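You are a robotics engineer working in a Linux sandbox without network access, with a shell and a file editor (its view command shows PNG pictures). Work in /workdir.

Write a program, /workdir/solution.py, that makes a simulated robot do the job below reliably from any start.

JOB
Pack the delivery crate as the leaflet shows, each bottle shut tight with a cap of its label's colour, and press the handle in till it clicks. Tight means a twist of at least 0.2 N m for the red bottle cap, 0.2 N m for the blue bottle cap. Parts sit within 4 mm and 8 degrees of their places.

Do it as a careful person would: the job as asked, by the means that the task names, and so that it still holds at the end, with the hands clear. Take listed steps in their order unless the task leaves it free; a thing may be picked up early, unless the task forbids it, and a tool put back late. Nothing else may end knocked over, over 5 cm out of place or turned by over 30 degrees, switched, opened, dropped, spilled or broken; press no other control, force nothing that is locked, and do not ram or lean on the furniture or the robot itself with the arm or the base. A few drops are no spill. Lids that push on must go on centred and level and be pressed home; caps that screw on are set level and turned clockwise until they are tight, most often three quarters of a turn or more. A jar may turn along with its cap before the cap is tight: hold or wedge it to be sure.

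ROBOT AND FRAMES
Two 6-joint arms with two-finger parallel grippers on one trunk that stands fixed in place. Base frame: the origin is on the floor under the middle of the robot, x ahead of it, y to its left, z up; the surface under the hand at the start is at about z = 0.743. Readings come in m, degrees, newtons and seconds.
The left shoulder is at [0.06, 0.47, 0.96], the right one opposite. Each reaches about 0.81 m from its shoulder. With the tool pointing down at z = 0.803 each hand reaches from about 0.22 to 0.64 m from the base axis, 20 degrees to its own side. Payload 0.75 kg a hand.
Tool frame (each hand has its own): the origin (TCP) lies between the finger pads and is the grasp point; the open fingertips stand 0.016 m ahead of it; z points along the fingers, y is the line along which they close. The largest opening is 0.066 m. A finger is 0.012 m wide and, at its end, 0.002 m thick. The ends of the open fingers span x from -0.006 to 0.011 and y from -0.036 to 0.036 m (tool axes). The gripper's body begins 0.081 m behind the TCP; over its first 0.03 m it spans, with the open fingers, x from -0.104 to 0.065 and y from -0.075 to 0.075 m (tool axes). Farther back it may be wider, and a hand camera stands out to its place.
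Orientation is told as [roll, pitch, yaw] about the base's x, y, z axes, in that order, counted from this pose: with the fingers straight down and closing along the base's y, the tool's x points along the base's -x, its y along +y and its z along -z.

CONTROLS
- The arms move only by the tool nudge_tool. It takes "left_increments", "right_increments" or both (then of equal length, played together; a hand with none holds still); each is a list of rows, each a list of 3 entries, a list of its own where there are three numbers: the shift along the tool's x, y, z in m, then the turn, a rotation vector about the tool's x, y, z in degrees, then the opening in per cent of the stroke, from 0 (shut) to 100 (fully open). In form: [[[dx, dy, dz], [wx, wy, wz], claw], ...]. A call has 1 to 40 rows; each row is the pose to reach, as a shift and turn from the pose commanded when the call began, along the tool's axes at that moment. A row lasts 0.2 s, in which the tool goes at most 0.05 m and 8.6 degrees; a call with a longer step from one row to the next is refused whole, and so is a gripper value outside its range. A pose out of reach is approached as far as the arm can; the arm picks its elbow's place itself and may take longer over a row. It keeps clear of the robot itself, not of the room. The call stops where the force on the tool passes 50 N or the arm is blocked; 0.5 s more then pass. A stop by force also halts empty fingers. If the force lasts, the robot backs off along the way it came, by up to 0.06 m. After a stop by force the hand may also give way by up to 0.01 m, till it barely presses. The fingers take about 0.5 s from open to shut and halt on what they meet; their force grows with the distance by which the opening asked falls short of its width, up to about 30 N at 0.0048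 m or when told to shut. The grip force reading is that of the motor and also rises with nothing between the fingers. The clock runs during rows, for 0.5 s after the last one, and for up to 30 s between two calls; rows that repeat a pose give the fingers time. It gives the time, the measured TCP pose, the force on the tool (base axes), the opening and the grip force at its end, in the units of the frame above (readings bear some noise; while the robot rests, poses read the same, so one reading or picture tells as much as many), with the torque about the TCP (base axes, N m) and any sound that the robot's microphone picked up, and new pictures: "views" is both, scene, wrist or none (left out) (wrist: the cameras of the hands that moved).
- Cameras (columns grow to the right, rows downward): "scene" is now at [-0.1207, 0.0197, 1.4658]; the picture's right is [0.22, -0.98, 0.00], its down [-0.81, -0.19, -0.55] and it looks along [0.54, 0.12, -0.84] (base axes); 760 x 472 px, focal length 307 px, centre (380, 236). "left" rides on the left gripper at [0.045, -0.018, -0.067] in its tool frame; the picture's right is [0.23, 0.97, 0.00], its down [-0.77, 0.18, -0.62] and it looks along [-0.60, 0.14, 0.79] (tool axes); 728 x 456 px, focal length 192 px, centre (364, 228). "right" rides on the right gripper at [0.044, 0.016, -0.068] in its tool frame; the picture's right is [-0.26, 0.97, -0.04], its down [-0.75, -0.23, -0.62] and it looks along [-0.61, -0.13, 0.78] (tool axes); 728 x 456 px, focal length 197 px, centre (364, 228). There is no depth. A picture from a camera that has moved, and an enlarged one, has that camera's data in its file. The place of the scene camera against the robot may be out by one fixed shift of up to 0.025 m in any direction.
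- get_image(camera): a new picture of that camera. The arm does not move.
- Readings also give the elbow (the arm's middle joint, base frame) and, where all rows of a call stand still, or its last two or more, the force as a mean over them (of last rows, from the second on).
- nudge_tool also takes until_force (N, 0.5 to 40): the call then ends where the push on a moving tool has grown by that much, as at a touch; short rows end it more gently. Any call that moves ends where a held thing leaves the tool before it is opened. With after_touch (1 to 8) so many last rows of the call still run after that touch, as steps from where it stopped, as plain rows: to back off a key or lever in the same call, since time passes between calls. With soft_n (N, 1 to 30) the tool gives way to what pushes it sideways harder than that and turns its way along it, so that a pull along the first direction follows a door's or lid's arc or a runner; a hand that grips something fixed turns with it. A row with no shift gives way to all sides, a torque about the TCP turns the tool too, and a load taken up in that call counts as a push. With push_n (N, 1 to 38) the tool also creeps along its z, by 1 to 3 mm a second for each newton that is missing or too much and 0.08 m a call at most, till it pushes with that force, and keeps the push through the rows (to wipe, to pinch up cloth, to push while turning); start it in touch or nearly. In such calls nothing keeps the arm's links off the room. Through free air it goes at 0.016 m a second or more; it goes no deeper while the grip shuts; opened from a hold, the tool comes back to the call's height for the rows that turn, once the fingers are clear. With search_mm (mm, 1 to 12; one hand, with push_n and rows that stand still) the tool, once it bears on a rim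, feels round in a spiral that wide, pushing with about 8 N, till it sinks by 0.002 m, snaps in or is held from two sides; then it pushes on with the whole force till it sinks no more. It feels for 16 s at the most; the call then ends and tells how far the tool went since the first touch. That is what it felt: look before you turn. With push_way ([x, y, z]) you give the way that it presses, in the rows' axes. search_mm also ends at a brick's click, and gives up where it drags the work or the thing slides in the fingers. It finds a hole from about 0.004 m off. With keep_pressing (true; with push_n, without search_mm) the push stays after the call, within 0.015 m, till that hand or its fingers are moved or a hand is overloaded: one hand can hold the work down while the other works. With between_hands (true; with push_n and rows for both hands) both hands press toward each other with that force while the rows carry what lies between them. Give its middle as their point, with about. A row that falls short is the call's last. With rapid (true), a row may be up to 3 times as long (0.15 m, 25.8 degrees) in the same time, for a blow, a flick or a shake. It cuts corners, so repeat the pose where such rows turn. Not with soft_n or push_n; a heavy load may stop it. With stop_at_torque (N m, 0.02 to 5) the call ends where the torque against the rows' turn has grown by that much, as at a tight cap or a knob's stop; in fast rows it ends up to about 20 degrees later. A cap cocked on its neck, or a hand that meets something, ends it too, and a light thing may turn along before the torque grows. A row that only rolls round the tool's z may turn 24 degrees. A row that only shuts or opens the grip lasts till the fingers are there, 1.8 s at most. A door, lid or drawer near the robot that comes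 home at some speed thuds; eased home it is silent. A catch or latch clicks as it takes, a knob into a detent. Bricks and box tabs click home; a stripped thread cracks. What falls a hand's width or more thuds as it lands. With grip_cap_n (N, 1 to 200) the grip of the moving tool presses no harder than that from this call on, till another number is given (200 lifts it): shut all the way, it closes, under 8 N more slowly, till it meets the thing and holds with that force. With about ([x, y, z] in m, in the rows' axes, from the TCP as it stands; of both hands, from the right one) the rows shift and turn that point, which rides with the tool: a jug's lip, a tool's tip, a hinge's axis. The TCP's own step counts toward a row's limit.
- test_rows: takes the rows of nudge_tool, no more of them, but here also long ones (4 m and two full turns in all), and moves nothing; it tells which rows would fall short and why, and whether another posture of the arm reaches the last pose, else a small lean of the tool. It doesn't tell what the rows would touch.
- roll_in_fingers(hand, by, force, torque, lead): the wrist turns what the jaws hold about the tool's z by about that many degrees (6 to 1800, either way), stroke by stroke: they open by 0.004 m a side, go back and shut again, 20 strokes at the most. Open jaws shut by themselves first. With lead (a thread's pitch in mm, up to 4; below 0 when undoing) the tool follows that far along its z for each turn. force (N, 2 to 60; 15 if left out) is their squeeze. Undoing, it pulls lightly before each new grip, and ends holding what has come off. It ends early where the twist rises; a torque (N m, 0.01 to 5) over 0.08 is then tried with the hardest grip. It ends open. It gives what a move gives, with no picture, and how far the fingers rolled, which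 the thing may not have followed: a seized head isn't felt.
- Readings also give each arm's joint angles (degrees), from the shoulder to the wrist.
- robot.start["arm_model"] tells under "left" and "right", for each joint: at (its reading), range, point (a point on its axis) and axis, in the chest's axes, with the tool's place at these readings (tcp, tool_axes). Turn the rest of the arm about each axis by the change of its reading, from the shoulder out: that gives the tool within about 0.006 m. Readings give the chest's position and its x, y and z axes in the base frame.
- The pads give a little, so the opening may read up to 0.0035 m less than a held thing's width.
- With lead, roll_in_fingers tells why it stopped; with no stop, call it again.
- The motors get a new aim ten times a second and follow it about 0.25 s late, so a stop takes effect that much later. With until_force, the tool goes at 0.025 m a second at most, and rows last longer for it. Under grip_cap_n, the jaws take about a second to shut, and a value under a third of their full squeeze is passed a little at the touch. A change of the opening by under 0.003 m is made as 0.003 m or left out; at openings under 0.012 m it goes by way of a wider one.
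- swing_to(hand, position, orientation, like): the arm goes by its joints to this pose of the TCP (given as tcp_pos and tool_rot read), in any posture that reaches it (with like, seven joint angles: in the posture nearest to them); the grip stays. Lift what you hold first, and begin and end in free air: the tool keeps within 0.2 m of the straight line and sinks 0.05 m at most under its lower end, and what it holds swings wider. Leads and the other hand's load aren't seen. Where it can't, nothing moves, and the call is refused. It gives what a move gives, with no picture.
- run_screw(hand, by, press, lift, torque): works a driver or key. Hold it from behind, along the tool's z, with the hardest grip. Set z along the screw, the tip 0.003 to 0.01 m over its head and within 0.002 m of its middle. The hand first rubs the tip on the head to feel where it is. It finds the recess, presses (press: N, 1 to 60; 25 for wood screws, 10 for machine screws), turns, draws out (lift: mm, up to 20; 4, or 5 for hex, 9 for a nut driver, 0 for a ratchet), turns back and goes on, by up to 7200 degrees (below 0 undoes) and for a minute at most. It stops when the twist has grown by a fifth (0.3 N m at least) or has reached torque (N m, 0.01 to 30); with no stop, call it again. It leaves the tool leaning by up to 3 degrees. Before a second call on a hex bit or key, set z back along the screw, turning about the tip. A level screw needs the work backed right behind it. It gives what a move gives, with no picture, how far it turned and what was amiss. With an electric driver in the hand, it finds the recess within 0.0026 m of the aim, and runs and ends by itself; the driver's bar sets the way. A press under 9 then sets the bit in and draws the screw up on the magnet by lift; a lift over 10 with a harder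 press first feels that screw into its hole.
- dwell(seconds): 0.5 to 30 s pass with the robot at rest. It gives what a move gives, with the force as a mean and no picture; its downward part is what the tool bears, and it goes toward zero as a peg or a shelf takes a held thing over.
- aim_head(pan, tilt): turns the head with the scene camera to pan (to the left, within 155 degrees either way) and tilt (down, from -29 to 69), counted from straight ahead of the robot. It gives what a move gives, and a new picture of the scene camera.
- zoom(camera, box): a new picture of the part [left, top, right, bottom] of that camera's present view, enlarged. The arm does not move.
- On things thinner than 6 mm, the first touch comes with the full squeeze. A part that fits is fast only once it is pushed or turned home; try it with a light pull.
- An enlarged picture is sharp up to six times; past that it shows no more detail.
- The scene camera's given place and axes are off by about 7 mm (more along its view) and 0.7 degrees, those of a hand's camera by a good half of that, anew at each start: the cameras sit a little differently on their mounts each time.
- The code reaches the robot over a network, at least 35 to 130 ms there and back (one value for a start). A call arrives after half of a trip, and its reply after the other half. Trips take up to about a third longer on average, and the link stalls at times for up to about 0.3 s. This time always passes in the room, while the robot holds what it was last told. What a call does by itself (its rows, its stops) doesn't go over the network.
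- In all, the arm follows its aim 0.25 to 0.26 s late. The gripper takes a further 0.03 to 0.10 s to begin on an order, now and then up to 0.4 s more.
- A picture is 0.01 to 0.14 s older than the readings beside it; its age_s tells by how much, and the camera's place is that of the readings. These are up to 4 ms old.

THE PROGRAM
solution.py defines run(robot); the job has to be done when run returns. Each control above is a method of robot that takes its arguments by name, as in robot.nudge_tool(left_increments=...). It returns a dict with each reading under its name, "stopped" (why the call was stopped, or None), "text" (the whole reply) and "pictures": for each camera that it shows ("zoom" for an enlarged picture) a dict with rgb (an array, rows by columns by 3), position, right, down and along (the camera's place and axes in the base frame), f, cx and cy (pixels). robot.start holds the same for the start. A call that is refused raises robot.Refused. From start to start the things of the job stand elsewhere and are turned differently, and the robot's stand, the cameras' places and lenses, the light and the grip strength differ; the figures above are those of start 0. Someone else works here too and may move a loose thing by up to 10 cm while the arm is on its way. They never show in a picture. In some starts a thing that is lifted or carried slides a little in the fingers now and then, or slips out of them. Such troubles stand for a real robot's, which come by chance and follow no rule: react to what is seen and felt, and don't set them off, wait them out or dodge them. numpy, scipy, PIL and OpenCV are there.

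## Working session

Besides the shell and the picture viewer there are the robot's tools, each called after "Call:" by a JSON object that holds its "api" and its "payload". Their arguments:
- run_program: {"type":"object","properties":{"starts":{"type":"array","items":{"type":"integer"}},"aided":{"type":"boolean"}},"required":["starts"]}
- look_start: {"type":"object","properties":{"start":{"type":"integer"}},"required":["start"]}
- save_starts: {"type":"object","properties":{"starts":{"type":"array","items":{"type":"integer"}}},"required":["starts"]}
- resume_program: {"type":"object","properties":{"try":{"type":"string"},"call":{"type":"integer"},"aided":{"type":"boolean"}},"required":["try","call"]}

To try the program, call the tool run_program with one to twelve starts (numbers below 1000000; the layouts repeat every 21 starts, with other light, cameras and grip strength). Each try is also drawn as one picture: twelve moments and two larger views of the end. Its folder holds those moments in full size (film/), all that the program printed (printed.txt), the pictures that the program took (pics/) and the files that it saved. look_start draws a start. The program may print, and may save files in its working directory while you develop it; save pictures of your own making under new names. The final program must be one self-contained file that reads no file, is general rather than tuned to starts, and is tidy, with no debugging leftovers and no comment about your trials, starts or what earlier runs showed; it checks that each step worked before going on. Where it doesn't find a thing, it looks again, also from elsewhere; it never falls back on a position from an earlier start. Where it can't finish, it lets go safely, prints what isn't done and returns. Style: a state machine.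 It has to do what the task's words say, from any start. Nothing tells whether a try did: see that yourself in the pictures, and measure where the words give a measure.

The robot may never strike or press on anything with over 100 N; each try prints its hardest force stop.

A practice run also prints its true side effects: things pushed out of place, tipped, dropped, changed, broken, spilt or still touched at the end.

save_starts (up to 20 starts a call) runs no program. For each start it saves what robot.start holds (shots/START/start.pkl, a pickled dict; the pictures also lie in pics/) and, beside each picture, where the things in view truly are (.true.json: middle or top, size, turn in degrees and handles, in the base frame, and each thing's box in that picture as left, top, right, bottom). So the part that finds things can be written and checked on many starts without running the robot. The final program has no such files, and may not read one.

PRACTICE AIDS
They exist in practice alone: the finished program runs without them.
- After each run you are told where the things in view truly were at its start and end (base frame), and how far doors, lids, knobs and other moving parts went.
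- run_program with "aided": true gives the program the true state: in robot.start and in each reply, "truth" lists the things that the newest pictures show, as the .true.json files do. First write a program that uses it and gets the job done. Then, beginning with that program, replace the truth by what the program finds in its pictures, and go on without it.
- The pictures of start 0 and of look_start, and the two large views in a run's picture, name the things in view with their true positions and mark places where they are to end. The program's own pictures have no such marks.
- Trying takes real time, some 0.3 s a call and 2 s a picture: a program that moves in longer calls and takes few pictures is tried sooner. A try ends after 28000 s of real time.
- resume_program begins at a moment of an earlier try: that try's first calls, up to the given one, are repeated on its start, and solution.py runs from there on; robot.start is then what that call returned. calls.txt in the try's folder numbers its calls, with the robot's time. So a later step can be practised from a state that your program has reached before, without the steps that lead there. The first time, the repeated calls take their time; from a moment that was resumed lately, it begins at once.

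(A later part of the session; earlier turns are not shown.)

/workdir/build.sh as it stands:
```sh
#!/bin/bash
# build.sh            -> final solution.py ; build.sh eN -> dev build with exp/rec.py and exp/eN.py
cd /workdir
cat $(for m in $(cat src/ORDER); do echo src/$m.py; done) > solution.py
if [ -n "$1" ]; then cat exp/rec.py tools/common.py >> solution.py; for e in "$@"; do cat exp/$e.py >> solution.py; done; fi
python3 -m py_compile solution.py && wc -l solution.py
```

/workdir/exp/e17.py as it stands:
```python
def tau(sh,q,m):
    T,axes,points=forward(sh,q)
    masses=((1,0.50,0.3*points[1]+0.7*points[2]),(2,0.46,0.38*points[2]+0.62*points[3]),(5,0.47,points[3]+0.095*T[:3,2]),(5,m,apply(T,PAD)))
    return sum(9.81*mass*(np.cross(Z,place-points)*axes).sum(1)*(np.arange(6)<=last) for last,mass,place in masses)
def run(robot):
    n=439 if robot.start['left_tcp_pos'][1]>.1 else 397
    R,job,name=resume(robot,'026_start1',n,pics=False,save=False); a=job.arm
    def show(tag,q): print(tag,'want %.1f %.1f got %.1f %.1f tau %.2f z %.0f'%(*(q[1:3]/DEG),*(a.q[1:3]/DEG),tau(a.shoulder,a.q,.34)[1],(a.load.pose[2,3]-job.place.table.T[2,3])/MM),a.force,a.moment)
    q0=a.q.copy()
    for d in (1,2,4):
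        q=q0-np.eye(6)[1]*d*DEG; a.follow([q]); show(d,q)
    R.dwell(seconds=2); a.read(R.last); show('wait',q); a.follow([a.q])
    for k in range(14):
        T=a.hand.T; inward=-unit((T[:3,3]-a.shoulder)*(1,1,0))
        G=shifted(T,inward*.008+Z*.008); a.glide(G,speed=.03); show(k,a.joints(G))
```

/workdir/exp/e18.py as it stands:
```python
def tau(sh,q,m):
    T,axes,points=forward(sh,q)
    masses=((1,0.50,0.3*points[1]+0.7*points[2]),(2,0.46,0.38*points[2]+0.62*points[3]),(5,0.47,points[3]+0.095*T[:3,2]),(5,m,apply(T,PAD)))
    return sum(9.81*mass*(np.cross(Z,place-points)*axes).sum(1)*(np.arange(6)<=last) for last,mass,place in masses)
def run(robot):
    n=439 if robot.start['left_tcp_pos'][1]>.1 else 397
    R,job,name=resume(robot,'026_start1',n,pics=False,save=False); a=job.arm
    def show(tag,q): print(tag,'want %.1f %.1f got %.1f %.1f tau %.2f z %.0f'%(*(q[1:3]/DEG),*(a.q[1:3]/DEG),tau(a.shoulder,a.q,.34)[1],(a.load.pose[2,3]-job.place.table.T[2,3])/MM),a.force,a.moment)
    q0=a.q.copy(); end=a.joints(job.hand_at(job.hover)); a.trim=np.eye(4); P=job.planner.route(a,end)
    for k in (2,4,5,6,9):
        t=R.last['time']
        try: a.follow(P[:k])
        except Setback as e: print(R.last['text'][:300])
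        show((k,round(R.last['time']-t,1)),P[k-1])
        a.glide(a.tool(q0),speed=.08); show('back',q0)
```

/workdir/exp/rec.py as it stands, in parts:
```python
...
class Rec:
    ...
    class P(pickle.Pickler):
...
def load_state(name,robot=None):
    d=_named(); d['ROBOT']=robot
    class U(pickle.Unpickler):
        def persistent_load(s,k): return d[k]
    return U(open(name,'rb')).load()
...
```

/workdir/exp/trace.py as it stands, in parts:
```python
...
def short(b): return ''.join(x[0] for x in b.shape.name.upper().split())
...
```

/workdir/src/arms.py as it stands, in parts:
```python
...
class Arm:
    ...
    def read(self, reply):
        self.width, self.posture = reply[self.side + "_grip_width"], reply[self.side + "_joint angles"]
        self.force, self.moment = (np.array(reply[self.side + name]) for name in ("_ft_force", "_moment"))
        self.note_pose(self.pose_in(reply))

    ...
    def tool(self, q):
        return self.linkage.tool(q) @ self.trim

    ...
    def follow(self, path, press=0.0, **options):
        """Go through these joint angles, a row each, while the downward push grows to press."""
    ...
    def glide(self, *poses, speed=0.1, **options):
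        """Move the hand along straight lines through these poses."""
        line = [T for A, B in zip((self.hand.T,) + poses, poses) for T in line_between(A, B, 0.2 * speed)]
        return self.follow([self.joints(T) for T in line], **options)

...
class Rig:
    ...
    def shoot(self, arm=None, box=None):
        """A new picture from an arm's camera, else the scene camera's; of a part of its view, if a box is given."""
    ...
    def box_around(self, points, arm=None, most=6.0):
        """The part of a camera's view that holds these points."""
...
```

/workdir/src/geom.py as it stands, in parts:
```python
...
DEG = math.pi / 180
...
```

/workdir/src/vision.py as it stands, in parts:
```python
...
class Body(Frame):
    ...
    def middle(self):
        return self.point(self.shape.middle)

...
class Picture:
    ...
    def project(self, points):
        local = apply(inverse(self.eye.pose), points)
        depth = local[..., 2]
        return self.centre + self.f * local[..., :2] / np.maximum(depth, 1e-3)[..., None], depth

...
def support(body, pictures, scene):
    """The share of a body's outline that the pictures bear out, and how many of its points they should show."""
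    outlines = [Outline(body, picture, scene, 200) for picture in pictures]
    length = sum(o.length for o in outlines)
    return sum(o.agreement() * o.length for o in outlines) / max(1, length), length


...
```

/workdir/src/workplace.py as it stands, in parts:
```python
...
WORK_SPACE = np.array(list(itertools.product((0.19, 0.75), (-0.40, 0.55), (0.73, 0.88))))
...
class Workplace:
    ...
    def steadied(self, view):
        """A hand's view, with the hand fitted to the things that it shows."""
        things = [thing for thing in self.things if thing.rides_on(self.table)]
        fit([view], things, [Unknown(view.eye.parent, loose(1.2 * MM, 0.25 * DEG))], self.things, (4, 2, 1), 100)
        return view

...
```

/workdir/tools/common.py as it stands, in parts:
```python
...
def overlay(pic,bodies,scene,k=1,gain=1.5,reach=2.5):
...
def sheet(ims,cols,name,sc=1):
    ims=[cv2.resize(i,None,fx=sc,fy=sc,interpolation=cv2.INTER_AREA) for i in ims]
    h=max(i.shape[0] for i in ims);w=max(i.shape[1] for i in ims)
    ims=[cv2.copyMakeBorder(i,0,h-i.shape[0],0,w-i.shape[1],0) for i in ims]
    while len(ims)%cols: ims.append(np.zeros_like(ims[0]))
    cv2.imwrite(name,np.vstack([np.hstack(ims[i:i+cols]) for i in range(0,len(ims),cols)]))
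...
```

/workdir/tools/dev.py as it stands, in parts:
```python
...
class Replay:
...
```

Call:
{"api": "resume_program", "payload": {"try": "026_start1", "call": 439, "aided": true}}

```text
start 1: the program ran to its end; ended at 514 s after 14 calls; force stops 0; side effects: crate red0 is still touched; picture: runs/028_start1/film.png
truly, at the start (base frame, m): long divider middle [0.448, 0.368, 0.777], turned 105.0 degrees; short divider middle [0.406, 0.357, 0.777], turned 105.0 degrees; ice pack middle [0.597, -0.172, 0.795], turned 27.0 degrees; short divider middle [0.364, 0.346, 0.777], turned 105.0 degrees; ice pack middle [0.555, -0.292, 0.795], turned 161.0 degrees; black coffee bottle middle [0.671, 0.17, 0.818], turned 15.0 degrees; black coffee bottle middle [0.681, -0.125, 0.818], turned -81.0 degrees; milk coffee bottle middle [0.653, 0.02, 0.818], turned 153.0 degrees; milk coffee bottle middle [0.612, 0.342, 0.818], turned 130.0 degrees; red bottle cap middle [0.336, 0.035, 0.753], turned 28.0 degrees; red bottle cap middle [0.388, 0.237, 0.753], turned 63.0 degrees; blue bottle cap middle [0.289, -0.184, 0.753], turned -21.0 degrees; blue bottle cap middle [0.538, 0.219, 0.753], turned 165.0 degrees; carrying handle middle [0.425, -0.2, 0.754], turned -89.0 degrees; delivery crate middle [0.482, 0.066, 0.779], turned -78.0 degrees; slotted stand middle [0.406, 0.357, 0.754], turned -75.0 degrees
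truly, at the end (base frame, m): long divider middle [0.482, 0.066, 0.781], turned 102.0 degrees; short divider middle [0.478, 0.084, 0.781], turned 12.0 degrees; ice pack middle [0.448, 0.059, 0.806], turned 102.0 degrees; ice pack middle [0.515, 0.074, 0.806], turned 102.0 degrees; black coffee bottle middle [0.671, 0.172, 0.835], turned 16.0 degrees; black coffee bottle middle [0.681, -0.125, 0.818], turned -81.0 degrees; milk coffee bottle middle [0.461, 0.007, 0.829], turned 102.0 degrees; milk coffee bottle middle [0.526, 0.022, 0.829], turned 103.0 degrees; red bottle cap middle [0.336, 0.035, 0.753], turned 28.0 degrees; red bottle cap middle [0.388, 0.237, 0.753], turned 63.0 degrees; blue bottle cap middle [0.289, -0.184, 0.753], turned -21.0 degrees; blue bottle cap middle [0.538, 0.219, 0.753], turned 165.0 degrees; carrying handle middle [0.425, -0.2, 0.754], turned -89.0 degrees; leaflet middle [0.843, 0.029, 0.871], turned -88.0 degrees; delivery crate middle [0.482, 0.066, 0.779], turned -78.0 degrees; blue drip filter middle [0.311, -0.398, 0.774], turned -112.0 degrees
(2, 1.1) want 57.1 29.7 got 57.5 30.0 tau 8.29 z 22 [-10.0   5.9  -4.6] [-0.1 -0.1 -0.0]
back want 57.0 31.4 got 57.3 31.3 tau 8.28 z 17 [10.4 -4.6 -4.0] [ 0.1  0.0 -0.1]
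time: 500.1
left_tcp_pos: [0.651, 0.177, 0.899]
left_tool_rot: [4.5, -22.0, -31.4]
left_ft_force: [-0.5, 1.0, -3.1]
left_moment: [0.01, 0.05, 0.0]
left_grip_width: 0.0288
left_grasp_force: 33.1
left_joint angles: [27.3, 57.1, 0.0, 30.9, -3.1, 69.8, -2.8]
left_elbow: [0.3128, 0.34, 1.0732]
right_tcp_
(4, 1.8) want 49.9 31.7 got 57.0 31.0 tau 8.16 z 13 [-0.5  1.0 -3.1] [0.0 0.1 0.0]
back want 57.0 31.4 got 57.5 31.7 tau 8.28 z 12 [-5.0  2.0 -3.4] [ 0.0  0.1 -0.0]
time: 503.7
left_tcp_pos: [0.6495, 0.1775, 0.8953]
left_tool_rot: [4.3, -21.2, -31.1]
left_ft_force: [-4.3, 2.1, -3.9]
left_moment: [0.0, 0.03, 0.05]
left_grip_width: 0.0288
left_grasp_force: 33.2
left_joint angles: [27.3, 57.7, 0.0, 30.3, -3.0, 70.7, -2.6]
left_elbow: [0.314, 0.339, 1.0701]
right_t
(5, 1.7) want 47.8 29.7 got 57.5 30.4 tau 8.16 z 10 [-4.3  2.1 -3.9] [0.0 0.0 0.1]
back want 57.0 31.4 got 57.0 32.5 tau 8.27 z 13 [11.4 -5.6 -4.9] [0.0 0.1 0.1]
time: 507.8
left_tcp_pos: [0.6487, 0.1784, 0.8942]
left_tool_rot: [4.5, -21.3, -31.3]
left_ft_force: [2.3, -1.6, -3.4]
left_moment: [-0.02, 0.03, -0.03]
left_grip_width: 0.0288
left_grasp_force: 33.1
left_joint angles: [27.3, 56.9, 0.0, 32.0, -3.2, 69.7, -2.7]
left_elbow: [0.3119, 0.34, 1.074]
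right
(6, 2.0) want 47.8 29.7 got 56.7 32.3 tau 8.14 z 9 [ 2.3 -1.6 -3.4] [-0.0  0.0 -0.0]
back want 57.0 31.4 got 57.0 31.1 tau 8.29 z 24 [ 0.2 -1.0 -2.9] [0.1 0.0 0.1]
time: 511.6
left_tcp_pos: [0.6479, 0.1786, 0.8959]
left_tool_rot: [4.4, -21.0, -31.2]
left_ft_force: [1.9, -1.2, -2.3]
left_moment: [0.0, 0.01, -0.01]
left_grip_width: 0.0288
left_grasp_force: 33.1
left_joint angles: [27.3, 56.9, 0.0, 31.5, -3.1, 70.3, -2.7]
left_elbow: [0.3119, 0.34, 1.074]
right_t
(9, 2.0) want 29.8 61.9 got 56.8 31.7 tau 8.14 z 11 [ 1.9 -1.2 -2.3] [ 0.0  0.0 -0.0]
back want 57.0 31.4 got 57.2 31.4 tau 8.28 z 18 [-8.4  3.1 -4.9] [0.1 0.0 0.0]
```

```bash
cd /workdir; python3 - <<'EOF'
s=open('exp/e17.py').read()
s=s[:s.index('    q0=a.q.copy()')]+'''    q0=a.q.copy()
    for name,d,k in (('sh',(0,-7,0,0,0,0),2),('sh',(0,-7,0,0,0,0),7),('both',(0,-9,0,0,9,0),18),('both',(0,-9,0,0,9,0),9),('both',(0,-9,0,0,9,0),6),('both',(0,-9,0,0,9,0),4),('both',(0,-9,0,0,9,0),3)):
        t=R.last['time']; P=[q0+np.array(d)*DEG*i/k for i in range(1,k+1)]
        try: a.follow(P)
        except Setback as e: print(e)
        show((name,k,round(R.last['time']-t,1)),P[k-1])
        a.glide(a.tool(q0),speed=.05)
'''
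open('exp/e18.py','w').write(s)
EOF
./build.sh trace e18
```

```text
2178 solution.py
```

Call:
{"api": "resume_program", "payload": {"try": "026_start1", "call": 439, "aided": true}}

```text
start 1: the program ran to its end; ended at 526 s after 18 calls; force stops 0; side effects: crate red0 is still touched; picture: runs/029_start1/film.png
truly, at the start (base frame, m): long divider middle [0.448, 0.368, 0.777], turned 105.0 degrees; short divider middle [0.406, 0.357, 0.777], turned 105.0 degrees; ice pack middle [0.597, -0.172, 0.795], turned 27.0 degrees; short divider middle [0.364, 0.346, 0.777], turned 105.0 degrees; ice pack middle [0.555, -0.292, 0.795], turned 161.0 degrees; black coffee bottle middle [0.671, 0.17, 0.818], turned 15.0 degrees; black coffee bottle middle [0.681, -0.125, 0.818], turned -81.0 degrees; milk coffee bottle middle [0.653, 0.02, 0.818], turned 153.0 degrees; milk coffee bottle middle [0.612, 0.342, 0.818], turned 130.0 degrees; red bottle cap middle [0.336, 0.035, 0.753], turned 28.0 degrees; red bottle cap middle [0.388, 0.237, 0.753], turned 63.0 degrees; blue bottle cap middle [0.289, -0.184, 0.753], turned -21.0 degrees; blue bottle cap middle [0.538, 0.219, 0.753], turned 165.0 degrees; carrying handle middle [0.425, -0.2, 0.754], turned -89.0 degrees; delivery crate middle [0.482, 0.066, 0.779], turned -78.0 degrees; slotted stand middle [0.406, 0.357, 0.754], turned -75.0 degrees
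truly, at the end (base frame, m): long divider middle [0.482, 0.066, 0.781], turned 102.0 degrees; short divider middle [0.478, 0.084, 0.781], turned 12.0 degrees; ice pack middle [0.448, 0.059, 0.806], turned 102.0 degrees; ice pack middle [0.515, 0.074, 0.806], turned 102.0 degrees; black coffee bottle middle [0.677, 0.169, 0.838], turned 16.0 degrees; black coffee bottle middle [0.681, -0.125, 0.818], turned -81.0 degrees; milk coffee bottle middle [0.461, 0.007, 0.829], turned 102.0 degrees; milk coffee bottle middle [0.526, 0.022, 0.829], turned 103.0 degrees; red bottle cap middle [0.336, 0.035, 0.753], turned 28.0 degrees; red bottle cap middle [0.388, 0.237, 0.753], turned 63.0 degrees; blue bottle cap middle [0.289, -0.184, 0.753], turned -21.0 degrees; blue bottle cap middle [0.538, 0.219, 0.753], turned 165.0 degrees; carrying handle middle [0.425, -0.2, 0.754], turned -89.0 degrees; leaflet middle [0.843, 0.029, 0.871], turned -88.0 degrees; delivery crate middle [0.482, 0.066, 0.779], turned -78.0 degrees; blue drip filter middle [0.311, -0.398, 0.774], turned -112.0 degrees
the left arm was stopped: stopped in row 3 (left hand): the arm was blocked; the commanded pose is now the measured one
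('sh', 2, 1.5) want 50.0 31.4 got 57.1 31.3 tau 8.27 z 18 [-7.3  3.3 -6.4] [-0.0 -0.0  0.0]
('sh', 7, 2.0) want 50.0 31.4 got 50.9 30.4 tau 8.13 z 99 [ 2.1  0.2 -6.4] [0.1 0.0 0.0]
('both', 18, 4.2) want 48.0 31.4 got 48.5 32.4 tau 7.90 z 97 [ 4.2 -1.9 -5.4] [ 0.0 -0.1 -0.0]
('both', 9, 2.4) want 48.0 31.4 got 48.7 32.2 tau 7.90 z 95 [ 4.0 -2.5 -5.7] [ 0.0 -0.0  0.0]
the left arm was stopped: stopped in row 6 (left hand): the arm was blocked; the commanded pose is now the measured one
('both', 6, 1.6) want 48.0 31.4 got 57.2 32.6 tau 8.19 z 3 [ 4.8 -1.6  0.5] [-0.0  0.1 -0.0]
the left arm was stopped: stopped in row 4 (left hand): the arm was blocked; the commanded pose is now the measured one
('both', 4, 1.5) want 48.0 31.4 got 56.6 31.5 tau 8.14 z 13 [-4.0  3.1 -3.9] [0.0 0.0 0.0]
the left arm was stopped: stopped in row 3 (left hand): the arm was blocked; the commanded pose is now the measured one
('both', 3, 1.4) want 48.0 31.4 got 57.3 32.4 tau 8.16 z 2 [ 5.9 -3.5 -1.1] [0.0 0.0 0.0]
```

```bash
cd /workdir; cat src/vision.py | sed -n '1,260p'
```

```text
# ---------------------------------------------------------------- frames and pictures

class Frame:
    """A pose T in its parent's frame (in the base frame if it has no parent)."""

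    def __init__(self, T, parent=None):
        self.T, self.parent = T, parent

    @property
    def pose(self):
        return self.T if self.parent is None else self.parent.pose @ self.T

    def put(self, T, parent=None):
        """Set the pose in the base frame, and ride on parent from now on."""
        self.T, self.parent = (T if parent is None else inverse(parent.pose) @ T), parent

    def rides_on(self, frame):
        return self is frame or (self.parent is not None and self.parent.rides_on(frame))


class Body(Frame):
    def __init__(self, shape, T, parent=None, scale=1.0):
        super().__init__(T, parent)
        self.shape, self.scale = shape, scale

    def point(self, local):
        return apply(self.pose, np.asarray(local) * self.scale)

    @property
    def middle(self):
        return self.point(self.shape.middle)

    @property
    def radius(self):
        return self.shape.radius * self.scale

    @property
    def skin(self):
        return self.point(self.shape.skin)

    def distance(self, points, far=0.03):
        """How far each point lies outside of the body, at least; no more than far is told."""
        shape, local = self.shape, apply(inverse(self.pose), points) / self.scale
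        near = np.all((local > shape.low - far) & (local < shape.high + far), axis=1)
        result = np.full(len(local), far)
        if near.any():
            heights = np.maximum.reduceat(shape.normals @ local[near].T - shape.offsets[:, None], shape.first_faces)
            result[near] = np.minimum(far, self.scale * heights.min(0))
        return result

    def gap(self, other, far=0.03):
        if norm(self.middle - other.middle) > self.radius + other.radius + far:
            return far
        return min(self.distance(other.skin, far).min(), other.distance(self.skin, far).min())

    def overlaps(self, other):
        return self.gap(other) < -2 * MM or any(a.distance(b.point(b.shape.core)).min() < 0 for a, b in ((self, other), (other, self)))


# Each colour is a stretch between two points (log red/green, log blue/green), from shade to full light.
HUES = {GREEN: ((-0.14, -0.16), (-0.22, -0.20)), WOOD: ((0.12, -0.27), (0.28, -0.40)),
        RED: ((0.62, -0.05), (1.50, 0.0)), BLUE: ((-0.30, 0.36), (-0.65, 0.80)),
        CYAN: ((-0.36, 0.08), (-0.75, 0.14)), BROWN: ((0.30, -0.21), (0.46, -0.30)),
        GREY: ((0.0, 0.05), (0.02, -0.05)), YELLOW: ((0.05, -0.70), (0.35, -1.40))}


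def colour_table():
    grid = np.stack(np.meshgrid(*[np.linspace(-2, 2, 201)] * 2, indexing="ij"), axis=-1)
    gaps = []
    for a, b in np.array([HUES[c] for c in range(len(HUES))]):
        along = np.clip((grid - a) @ (b - a) / ((b - a) @ (b - a)), 0, 1)
        gaps.append(np.linalg.norm(grid - a - along[..., None] * (b - a), axis=-1))
    weights = np.exp((np.min(gaps, axis=0) - np.array(gaps)) / 0.04)
    shares = weights / weights.sum(0)
    shares[WOOD] += 0.6 * shares[BROWN]
    return np.concatenate([shares, 1 - shares[[GREEN]], np.ones_like(shares[:1]), np.zeros_like(shares[:2])]).astype(np.float32)


COLOUR_TABLE = colour_table()


def chroma(rgb):
    logs = np.log(rgb + 5.0)
    return logs[..., 0] - logs[..., 1], logs[..., 2] - logs[..., 1]


def camera_pose(data):
    axes = np.c_[data["right"], data["down"], data["along"]]
    return pose(data["position"], Rotation.from_matrix(axes).as_matrix())


class Picture:
    """A picture taken from the frame eye, with the robot's parts where they were at the time."""

    def __init__(self, data, eye, gains, robot_parts):
        self.eye, self.robot_parts, self.f = eye, robot_parts, data["f"]
        self.centre = np.array([data["cx"], data["cy"]]) - 0.5
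        self.rgb = cv2.GaussianBlur(data["rgb"].astype(np.float32) * np.float32(gains), (0, 0), 0.7)
        self.size = np.array(self.rgb.shape[1::-1])
        self.level = float(np.percentile(self.rgb[::8, ::8, 1], 85))
        self.maps = {}

    def colour_cast(self, table):
        """The gains that give the table its usual green."""
        points = np.array(list(itertools.product(np.linspace(0.25, 0.7, 30), np.linspace(-0.5, 0.5, 60), [table])))
        eye = self.eye.pose[:3, 3]
        pixels, depth = self.project(points)
        rgb = self.sample(pixels[self.contains(pixels) & (depth > 0) & (cast(eye, points - eye, self.robot_parts)[1] < 0)])
        hues = np.stack(chroma(rgb[rgb[:, 1] > 0.4 * self.level]), axis=1)
        peak = np.median(hues, axis=0)
        for share in (70, 50, 50):
            gaps = np.linalg.norm(hues - peak, axis=1)
            peak = np.median(hues[gaps <= np.percentile(gaps, share)], axis=0)
        red, blue = np.mean(HUES[GREEN], axis=0) - peak
        return np.exp([red, 0, blue])

    def project(self, points):
        local = apply(inverse(self.eye.pose), points)
        depth = local[..., 2]
        return self.centre + self.f * local[..., :2] / np.maximum(depth, 1e-3)[..., None], depth

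    def rays(self, pixels):
        """Directions whose length along the camera's axis is one."""
        flat = (np.asarray(pixels, float) - self.centre) / self.f
        return np.concatenate([flat, np.ones(flat.shape[:-1] + (1,))], axis=-1) @ self.eye.pose[:3, :3].T

    def on_level(self, pixels, z):
        eye, rays = self.eye.pose[:3, 3], self.rays(pixels)
        return eye + rays * ((z - eye[2]) / np.minimum(rays[..., 2], -1e-3))[..., None]

    def contains(self, pixels, margin=3):
        return np.all((pixels > margin) & (pixels < self.size - 1 - margin), axis=-1)

    def may_show(self, body):
        pixels, depth = self.project(body.point(body.shape.corners))
        return depth.max() > 0 and np.all(pixels.max(0) > 0) and np.all(pixels.min(0) < self.size)

    def sample(self, pixels):
        flat = np.asarray(pixels, np.float32).reshape(-1, 2)
        rows = np.resize(flat, (len(flat) // 1024 + 1, 1024, 2))
        values = cv2.remap(self.rgb, rows, None, cv2.INTER_LINEAR, borderMode=cv2.BORDER_REPLICATE)
        return values.reshape(-1, 3)[:len(flat)].reshape(np.shape(pixels)[:-1] + (3,))

    def likeness(self, rgb, colour):
        """From 0 to 1, how much these values look like that colour (one, or one for each)."""
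        a, b = (np.clip((c + 2) * 50 + 0.5, 0, 200).astype(int) for c in chroma(rgb))
        share = COLOUR_TABLE[colour, a, b]
        light = rgb.max(-1) / self.level
        black = np.maximum(share * np.clip((0.8 - light) / 0.25, 0, 1), np.clip((0.4 - light) / 0.15, 0, 1))
        return np.where(colour >= BLACK, black, share)

    def mask(self, colour):
        return cv2.blur(self.likeness(self.rgb, colour).astype(np.float32), (3, 3)) > 0.45

    def cells(self, pixels):
        return tuple(np.clip(pixels[..., k] + 0.5, 0, self.size[k] - 1).astype(int) for k in (1, 0))

    def outside_of(self, colour, pixels):
        """How many pixels these lie outside of that colour's patches; below zero inside."""
        if colour not in self.maps:
            inside = self.mask(colour).astype(np.uint8)
            outer, inner = (cv2.distanceTransform(m, cv2.DIST_L2, 3) for m in (1 - inside, inside))
            self.maps[colour] = np.clip(np.round(outer - inner), -120, 120).astype(np.int8)
        return self.maps[colour][self.cells(pixels)].astype(np.float32)

    def off_edge(self, pixels, normals):
        """How many pixels these lie from an edge that faces their way."""
        if "edges" not in self.maps:
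            grey = np.sqrt(self.rgb.max(-1) / self.level) * 400
            du, dv = (cv2.Sobel(grey, cv2.CV_32F, *order) for order in ((1, 0), (0, 1)))
            edges, facing = cv2.Canny(du.astype(np.int16), dv.astype(np.int16), 50, 110) > 0, np.arctan2(dv, du)
            gaps = [cv2.distanceTransform(np.uint8(~edges | (abs(wrap(facing - k * math.pi / 8, math.pi)) > 0.4)), cv2.DIST_L2, 3)
                    for k in range(8)]
            self.maps["edges"] = np.minimum(gaps, 120).astype(np.uint8)
        facing = np.round(np.arctan2(normals[:, 1], normals[:, 0]) * 8 / math.pi).astype(int) % 8
        return self.maps["edges"][(facing, *self.cells(pixels))].astype(np.float32)

    def patches(self, colour, scene):
        """The pixels of each patch of that colour which the scene's bodies do not account for."""
        mask = self.mask(colour)[::2, ::2]
        pixels = np.argwhere(mask)[:, ::-1] * 2
        taken = np.zeros_like(mask)
        taken[mask] = np.isin(cast(self.eye.pose[:3, 3], self.rays(pixels), scene)[2], (colour, BROWN, OPAQUE))
        left = mask & ~ndimage.binary_dilation(taken, iterations=2)
        labels, count = ndimage.label(ndimage.binary_dilation(left))
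        return [np.argwhere((labels == k) & left)[:, ::-1] * 2 for k in np.flatnonzero(np.bincount(labels[left]) > 12)]


def cast(eye, rays, bodies):
    """What each ray meets first: how far (in ray lengths), which body, its colour and normal there."""
    count = len(rays)
    depth, owner = np.full(count, np.inf), np.full(count, -1)
    colour, normal = np.full(count, GREEN), np.tile(Z, (count, 1))
    ways = unit(rays)
    bodies = bodies if count else []

    def passing(offset, radius, directions):
        if norm(offset) <= radius:
            return np.arange(len(directions))
        return np.flatnonzero(directions @ offset > math.sqrt(offset @ offset - radius ** 2))

    for index, body in enumerate(bodies):
        near = passing(body.middle - eye, body.shape.radius * body.scale, ways)
        if not len(near):
            continue
        T = body.pose
        origin = (eye - T[:3, 3]) @ T[:3, :3] / body.scale
        local, local_ways = rays[near] @ T[:3, :3] / body.scale, ways[near] @ T[:3, :3]
        for solid in body.shape.solids:
            some = passing(solid.middle - origin, solid.radius, local_ways)
            if solid.colour == CLEAR or not len(some):
                continue
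            slope = local[some] @ solid.normals.T + 1e-12
            reach = (solid.offsets - solid.normals @ origin) / slope
            entries = np.where(slope < 0, reach, -np.inf)
            entry = entries.max(1)
            rows = near[some]
            hit = (entry > 0) & (entry < np.where(slope > 0, reach, np.inf).min(1)) & (entry < depth[rows])
            rows = rows[hit]
            depth[rows], owner[rows], colour[rows] = entry[hit], index, solid.colour
            normal[rows] = solid.normals[entries[hit].argmax(1)] @ T[:3, :3].T
    return depth, owner, colour, normal


# ---------------------------------------------------------------- fitting shapes to edges

class Outline:
    """The points on a body's edges that a picture should show, with what lies on either side."""

    def __init__(self, body, picture, others, most=500):
        self.body, self.picture = body, picture
        bodies = [body] + [b for b in others + picture.robot_parts if b is not body]
        eye, axes = picture.eye.pose[:3, 3], body.pose[:3, :3]
        trace = body.shape.trace[:None if picture.may_show(body) else 0]
        points = body.point(trace[:, 0])
        way, n1, n2 = (trace[:, k] @ axes.T for k in (1, 2, 3))
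        seen1, seen2 = (((eye - points) * n).sum(1) > 0 for n in (n1, n2))
        pixels, depth = picture.project(points)
        sharp = (n1 * n2).sum(1) < 0.85
        rows = np.flatnonzero(((seen1 != seen2) | (sharp & seen1)) & (depth > 0.02) & picture.contains(pixels))
        rows = rows[np.unique(np.round(pixels[rows] / 2.5), axis=0, return_index=True)[1]]
        points, pixels, depth = points[rows], pixels[rows], depth[rows]
        along = unit(picture.project(points + way[rows] * 1e-4)[0] - pixels)
        across = np.stack([along[:, 1], -along[:, 0]], axis=1)
        probes = np.concatenate([pixels - 1.3 * across, pixels + 1.3 * across, pixels])
        far, owner, colour, normal = (v.reshape((3, len(rows)) + v.shape[1:]) for v in cast(eye, picture.rays(probes), bodies))
        own = body.shape.trace_colour[rows]
        fits = (owner[:2] == 0) & (colour[:2] == own)
        gap = np.where(fits, np.abs(np.minimum(far[:2], 9) - depth), 99)
        inner, each = gap.argmin(0), np.arange(len(rows))
        outer = 1 - inner
        beyond = colour[outer, each]
        rise = normal[inner, each, 2] - normal[outer, each, 2]
        bent = (normal[0] * normal[1]).sum(1) < 0.85
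        keep = (fits.any(0) & (far[2] > depth - 0.7 * MM) & (beyond != OPAQUE)
                & ((beyond != own) | (bent & (own < BLACK)))
                & ((owner[outer, each] == 0) | (far[outer, each] > depth - 1.5 * MM)))
        keep = np.flatnonzero(keep)
```

```bash
cd /workdir; cat src/vision.py | sed -n '260,500p'
```

```text
        keep = np.flatnonzero(keep)
        self.length = len(keep)
        keep = keep[np.linspace(0, len(keep) - 1, min(most, len(keep))).astype(int)]
        self.local, self.colour = trace[rows[keep], 0], own[keep]
        self.outward = (across * np.where(inner == 0, 1, -1)[:, None])[keep]
        self.border = (beyond != own)[keep]
        self.brighter = (1 * (rise > 0.6) - ((rise < -0.6) & (far[outer, each] < depth + 8 * MM)))[keep]

    def match(self, reach):
        """For each point the likeliest edge within reach pixels: how far out it lies, and how sure it is."""
        picture = self.picture
        pixels = picture.project(self.body.point(self.local))[0]
        steps = np.arange(-math.ceil(reach) - 3, math.ceil(reach) + 4)
        line = pixels[:, None] + steps[:, None] * self.outward[:, None]
        along = self.outward[:, None, ::-1] * (1, -1)
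        profile = sum(picture.sample(line + k * along) for k in (-1.5, 0, 1.5)) / 3
        change = (profile[:, 2:] - profile[:, :-2]) / np.sqrt((profile[:, 1:-1].max(-1, keepdims=True) + 15) * picture.level)
        slope = np.linalg.norm(change, axis=-1)
        before, here, after = slope[:, 1:-3], slope[:, 2:-2], slope[:, 3:-1]
        like = picture.likeness(profile, self.colour[:, None])
        inside, outside = np.maximum(like[:, 1:-5], like[:, :-6]), np.minimum(like[:, 5:-1], like[:, 6:])
        right_way = change.sum(-1)[:, 2:-2] * self.brighter[:, None] <= 0
        sure = np.where(self.border[:, None], inside * np.maximum(1 - outside, 0.25), inside * right_way)
        sure = sure * np.clip((here - 0.025) / 0.06, 0, 1) * ((here >= before) & (here > after))
        best = (sure * here ** 0.3 / (1 + (steps[3:-3] / reach) ** 2)).argmax(1)
        a, b, c, sure = (v[np.arange(len(best)), best] for v in (before, here, after, sure))
        return steps[3:-3][best] + 0.5 * (a - c) / np.minimum(a - 2 * b + c, -1e-6) * (sure > 0), sure

    def nearness(self, points, blur):
        """For sets of trial places of the points: from 0 to 1, how well they follow the picture's edges."""
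        picture = self.picture
        pixels = picture.project(points)[0]
        miss = picture.off_edge(pixels, self.outward)
        for colour in set(self.colour):
            rows = (self.colour == colour) & self.border
            buried = -picture.outside_of(colour, pixels[:, rows] + 1.5 * self.outward[rows])
            miss[:, rows] = np.clip(buried, 0, 2 * miss[:, rows] + 1.5)
            rows = self.colour == colour
            miss[:, rows] += np.maximum(0, picture.outside_of(colour, pixels[:, rows] - 1.5 * self.outward[rows]))
        return np.where(picture.contains(pixels, 0), blur / (blur + miss), 0.3).mean(-1)

    def agreement(self, slack=0.6 * MM):
        """The share of the outline that the picture bears out."""
        if not len(self.local):
            return 0.0
        depth = self.picture.project(self.body.point(self.local))[1]
        tolerance = 1.0 + slack * self.picture.f / depth
        offset, sure = self.match(float(np.median(tolerance)) + 0.5)
        weight = np.where(self.border, 1.0, 0.5)
        return float(weight @ ((np.abs(offset) < tolerance) & (sure > 0.2)) / weight.sum())


class Unknown:
    """A frame that a fit may move. The columns of spread are the steps (base axes, about pivot) of one sigma."""

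    def __init__(self, frame, spread, pivot=None):
        spread = np.asarray(spread, float)
        spread = np.diag(spread)[:, spread > 0] if spread.ndim == 1 else spread.copy()
        if pivot is not None:
            spread[:3] += np.cross(spread[3:].T, frame.pose[:3, 3] - pivot).T
        self.frame, self.start = frame, frame.T
        self.spread = self.outer_axes().T @ spread
        self.value = np.zeros(spread.shape[1])

    def outer_axes(self):
        parent = self.frame.parent
        return np.eye(6) if parent is None else np.kron(np.eye(2), parent.pose[:3, :3])

    def set(self, value):
        self.value = value
        self.frame.T = nudged(self.start, self.spread @ value)

    def effect(self, outline, points, pull):
        sign = int(outline.body.rides_on(self.frame)) - int(outline.picture.eye.rides_on(self.frame))
        if not sign:
            return np.zeros((len(points), len(self.value)))
        return sign * np.c_[pull, np.cross(points - self.frame.pose[:3, 3], pull)] @ self.outer_axes() @ self.spread


class UnknownScale:
    """The common size of some bodies."""

    def __init__(self, bodies, spread):
        self.bodies, self.spread, self.start, self.value = bodies, spread, bodies[0].scale, np.zeros(1)

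    def set(self, value):
        self.value = value
        for body in self.bodies:
            body.scale = self.start * math.exp(self.spread * value[0])

    def effect(self, outline, points, pull):
        growth = ((points - outline.body.pose[:3, 3]) * pull).sum(1, keepdims=True)
        return growth * self.spread * (outline.body in self.bodies)


class UnknownLinkage:
    """The errors of an arm, seen from its hand's frames at some joint angles."""

    def __init__(self, linkage, postures):
        self.linkage, self.postures, self.value = linkage, postures, linkage.errors / linkage.SPREAD
        self.slopes = {hand: np.transpose([step_to(linkage.tool(q), linkage.tool(q, linkage.errors + 0.01 * e)) * 100
                                           for e in np.diag(linkage.SPREAD)]) for hand, q in postures}

    def set(self, value):
        self.value, self.linkage.errors = value, value * self.linkage.SPREAD
        for hand, q in self.postures:
            hand.T = self.linkage.tool(q)

    def effect(self, outline, points, pull):
        hand = outline.picture.eye.parent
        if hand not in self.slopes:
            return np.zeros((len(points), len(self.value)))
        return -np.c_[pull, np.cross(points - hand.T[:3, 3], pull)] @ self.slopes[hand]

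    def follow_hands(self):
        """Take the errors that explain best where the hands' frames stand now."""
        weight = 1 / loose(4 * MM, 0.5 * DEG)
        J = np.vstack([self.slopes[hand] * weight[:, None] for hand, _ in self.postures])
        miss = np.concatenate([step_to(self.linkage.tool(q), hand.T) * weight for hand, q in self.postures])
        self.set(self.value + np.linalg.solve(J.T @ J + np.eye(len(self.value)), J.T @ miss - self.value))


def loose(shift, turn):
    return np.array([shift] * 3 + [turn] * 3)


def sliding(shift, turn, rise=0.0):
    return np.array([shift, shift, rise, 0, 0, turn])


def fit(pictures, bodies, unknowns, scene, reaches=(6, 4, 2.5, 1.5, 1), most=400):
    """Move the unknowns till the bodies' edges lie on the pictures' edges, seeking reaches mm around.

    Gives the covariance of the unknowns' values."""
    ends = np.cumsum([len(u.value) for u in unknowns])
    normal = np.eye(ends[-1])
    for reach in reaches:
        matches = []
        for picture, body in itertools.product(pictures, bodies):
            outline = Outline(body, picture, scene, most)
            if len(outline.local) < 8:
                continue
            pixels, depth = picture.project(body.point(outline.local))
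            fineness = picture.f / np.median(depth) * MM
            radius = float(np.clip(reach * max(fineness, picture.f / 200), 2, 30))
            offset, sure = outline.match(radius)
            sure = sure * np.where(outline.border, 1.0, 0.6 if reach < 3 else 0.15)
            sure *= min(1.0, 20 / len(sure)) / (0.5 ** 2 + (0.3 * fineness) ** 2)
            matches.append((outline, pixels + offset[:, None] * outline.outward, sure, radius))
        for tighten in (1.0, 0.6, 0.4, 0.3):
            values = np.concatenate([u.value for u in unknowns])
            normal, right = np.eye(len(values)), -values
            for outline, targets, sure, radius in matches:
                picture = outline.picture
                points = outline.body.point(outline.local)
                pixels, depth = picture.project(points)
                miss = ((targets - pixels) * outline.outward).sum(1)
                inward = -((pixels - picture.centre) * outline.outward).sum(1)
                pull = np.c_[outline.outward * picture.f, inward] / depth[:, None] @ picture.eye.pose[:3, :3].T
                J = np.hstack([u.effect(outline, points, pull) for u in unknowns])
                weight = sure / (1 + (miss / max(0.8, radius * tighten)) ** 2) ** 2 / max(1.0, reach / 2) ** 2
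                normal += J.T @ (J * weight[:, None])
                right += J.T @ (miss * weight)
            values = values + np.linalg.solve(normal, right)
            for unknown, value in zip(unknowns, np.split(values, ends[:-1])):
                unknown.set(value)
    return np.linalg.inv(normal)


def seek(frame, spread, pictures, bodies, scene, count=1200, pivot=None):
    """Move a frame to where the bodies follow the pictures' edges best, trying steps of about that spread."""
    outlines = [Outline(body, picture, scene, 60) for picture in pictures for body in bodies]
    outlines = [o for o in outlines if o.length > 5]
    weights = np.sqrt([o.length for o in outlines])
    random, best = np.random.default_rng(0), np.zeros((1, 6))
    pivot = frame.pose[:3, 3] if pivot is None else pivot
    spread = np.diag(spread) if np.ndim(spread) == 1 else spread
    for width, blur in ((1.0, 8), (0.5, 5), (0.25, 3), (0.12, 2), (0.06, 2)):
        values = np.vstack([best, best[random.integers(len(best), size=count)] + width * random.normal(size=(count, 6))])
        steps = values @ spread.T
        turns, shifts = Rotation.from_rotvec(steps[:, 3:]).as_matrix(), steps[:, None, :3]
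        score = -0.002 * (values ** 2 * spread.any(0)).sum(1)
        if frame in bodies:
            core = (frame.point(frame.shape.core) - pivot) @ turns.transpose(0, 2, 1) + shifts + pivot
            for other in scene:
                if other is not frame and STAND not in (other.shape, frame.shape):
                    score -= other.distance(core.reshape(-1, 3), 3 * MM).reshape(len(core), -1).min(1) < 2 * MM
        for outline, weight in zip(outlines, weights):
            points = outline.body.point(outline.local) - pivot
            points = points @ turns.transpose(0, 2, 1) + shifts if outline.body.rides_on(frame) else (points - shifts) @ turns
            score += outline.nearness(points + pivot, blur) * weight / weights.sum()
        best = values[np.argsort(-score)[:round(20 * width ** 0.5)]]
    frame.put(nudged(pose(pivot), spread @ best[0]) @ shifted(frame.pose, -pivot), frame.parent)
    return score.max()


def support(body, pictures, scene):
    """The share of a body's outline that the pictures bear out, and how many of its points they should show."""
    outlines = [Outline(body, picture, scene, 200) for picture in pictures]
    length = sum(o.length for o in outlines)
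    return sum(o.agreement() * o.length for o in outlines) / max(1, length), length


def sharpest(pictures, point, count=4):
    """The pictures that show a point best."""
    def worth(picture):
        eye, (pixel, depth) = picture.eye.pose[:3, 3], picture.project(point)
        shown = depth > 0 and picture.contains(pixel) and cast(eye, (point - eye)[None], picture.robot_parts)[0][0] > 1
        return shown * picture.f / norm(point - eye)

    return [picture for picture in sorted(pictures, key=worth)[-count:] if worth(picture)]


def hunt(shape, rest, scale, table, view, pictures, scene):
    """Where a thing of that shape may rest on the table, going by the patches of a view: (support, body), the best first."""
    found, size = [], 2 * shape.radius * scale
    marked = shape.trace[shape.trace_colour == shape.colour, 0]
    mark = (marked.min(0) + marked.max(0)) / 2 * scale
    height = table.T[2, 3] + (rest @ mark)[2] - (shape.corners @ rest[2]).min() * scale + 4 * MM * (shape in DIVIDERS)
    turns = 16 if rest[2, 2] < 0.5 else math.ceil(16 / (shape.symmetry or 16))
    for patch in view.patches(shape.colour, scene):
        spots = view.on_level(patch, height)
        spot, extent = (spots.min(0) + spots.max(0)) / 2, np.ptp(spots, axis=0).max()
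        if not (0.12 * size < extent < 0.15 + 2 * size and 0.1 < spot[0] < 0.8 and -0.48 < spot[1] < 0.65):
            continue
        trials, witnesses = [], sharpest(pictures, spot)
        seekers = [view] + [p for p in witnesses if p.eye is not view.eye][-2:]
        for yaw in np.arange(turns) * math.pi / 8:
            turn = rot(Z * yaw) @ rest
            body = Body(shape, inverse(table.T) @ pose(spot - turn @ mark, turn), table, scale)
            spread = sliding(0.008 + 0.15 * extent, 9 * DEG * (turns > 1))
            trials.append((seek(body, spread, seekers, [body], scene, 400, spot), body))
        for score, body in sorted(trials, key=lambda trial: -trial[0])[:2]:
            if score > 0.4:
                spread = sliding(0.008, 4 * DEG * (turns > 1), 3 * MM * (shape in DIVIDERS))
                seek(body, spread, seekers, [body], scene, 200, body.middle)
                fit(witnesses, [body], [Unknown(body, spread, body.middle)], scene, (3, 2, 1), 150)
                share, length = support(body, witnesses, scene)
                found.append((share * length / (length + 10), body))
    return sorted(found, key=lambda item: -item[0])
```

```bash
cd /workdir/tools; cat > t41.py <<'EOF'
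# supports of table things in the take_stock views of every PLAN state
from dev import *
for run in sys.argv[1:]:
    ns=[int(l.split()[0]) for l in open(f'../runs/{run}/trace.txt') if l.split()[1:]==['PLAN']]
    R=Replay(run); low=collections.defaultdict(list)
    for n in ns:
        if [c[0] for c in R.L[n+1:n+5]].count('get_image')<2: continue
        R.n=n; job,_=load_state(f'../runs/{run}/s{n}.pkl',R); w=job.place; rig=w.rig
        try: views=[rig.shoot(box=rig.box_around(WORK_SPACE))]+[w.steadied(rig.shoot(a)) for a in rig.arms]
        except Diverged: continue
        for t in w.things:
            s,l=support(t,views,w.things)
            if t.parent is w.table and (s<.68 or l<30):
                low[short(t),tuple((t.middle[:2]*50).round()*2)].append('%.2f/%d'%(s,l))
                if s<.55 and l>30 and len(low[short(t),tuple((t.middle[:2]*50).round()*2)])==1:
                    ims=[]
                    for v in views:
                        u=np.clip(v.project(t.middle)[0].astype(int),50,v.size-50)*4; ims.append(overlay(v,[t],w.things,4)[u[1]-200:u[1]+200,u[0]-200:u[0]+200])
                    sheet(ims,3,'../tmp/f2.jpg')
    for k,v in low.items(): print(run,k[0],np.array(k[1]),*v)
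EOF
export OMP_NUM_THREADS=1 OPENBLAS_NUM_THREADS=1; python3 t41.py 026_start0 026_start1 026_start2 026_start4
```

```text
026_start0 BB [66. -8.] 0.65/134 0.64/132
026_start0 RB [66. 20.] 0.58/108 0.63/46 0.33/24 0.60/105 0.59/34 0.62/85 0.66/124
026_start0 RC [54. 20.] 1.00/23 0.90/10
026_start0 RB [60. 28.] 0.44/18 0.48/27 0.59/138 0.60/159
026_start0 SD [32. 26.] 0.61/137
026_start0 RB [64. 20.] 0.26/23 0.22/50
026_start1 RB [ 68. -14.] 0.56/126 0.52/89 0.56/126 0.54/87 0.58/88 0.59/124 0.61/161 0.68/117
026_start1 RB [66. 16.] 0.49/133 0.53/40 0.55/40 0.41/29
026_start1 BB [66.  2.] 0.64/36 0.52/56
026_start1 BB [62. 34.] 0.75/8 0.41/22
026_start1 BC [54. 22.] 1.00/27
026_start1 SD [40. 34.] 0.48/90
026_start2 BB [60. 18.] 0.58/86 0.22/18 0.24/17 0.61/49
026_start2 BB [44. 28.] 0.67/147 0.61/88 0.66/200 0.65/265 0.61/153
026_start2 IP [54. 40.] 0.91/26
026_start2 RC [62. 26.] 0.82/11 0.00/2 0.00/0
026_start2 BC [58. 32.] 0.89/15
026_start2 RB [ 64. -10.] 0.67/115
026_start2 RB [34.  4.] 0.67/238
026_start2 C [48. 12.] 0.61/322
026_start2 RC [30. 14.] 0.00/117
026_start4 BB [52. 38.] 0.58/154 0.60/168 0.67/168 0.67/166 0.68/161
026_start4 RB [ 56. -10.] 0.61/129 0.61/125 0.62/96 0.62/95 0.64/98 0.59/118 0.60/119 0.61/122 0.59/120 0.58/122
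026_start4 RB [62. 10.] 0.49/106 0.56/110 0.53/109 0.55/107 0.52/103 0.55/104 0.55/104
026_start4 SD [40. 34.] 0.57/108
026_start4 BB [ 54. -24.] 0.68/156
```

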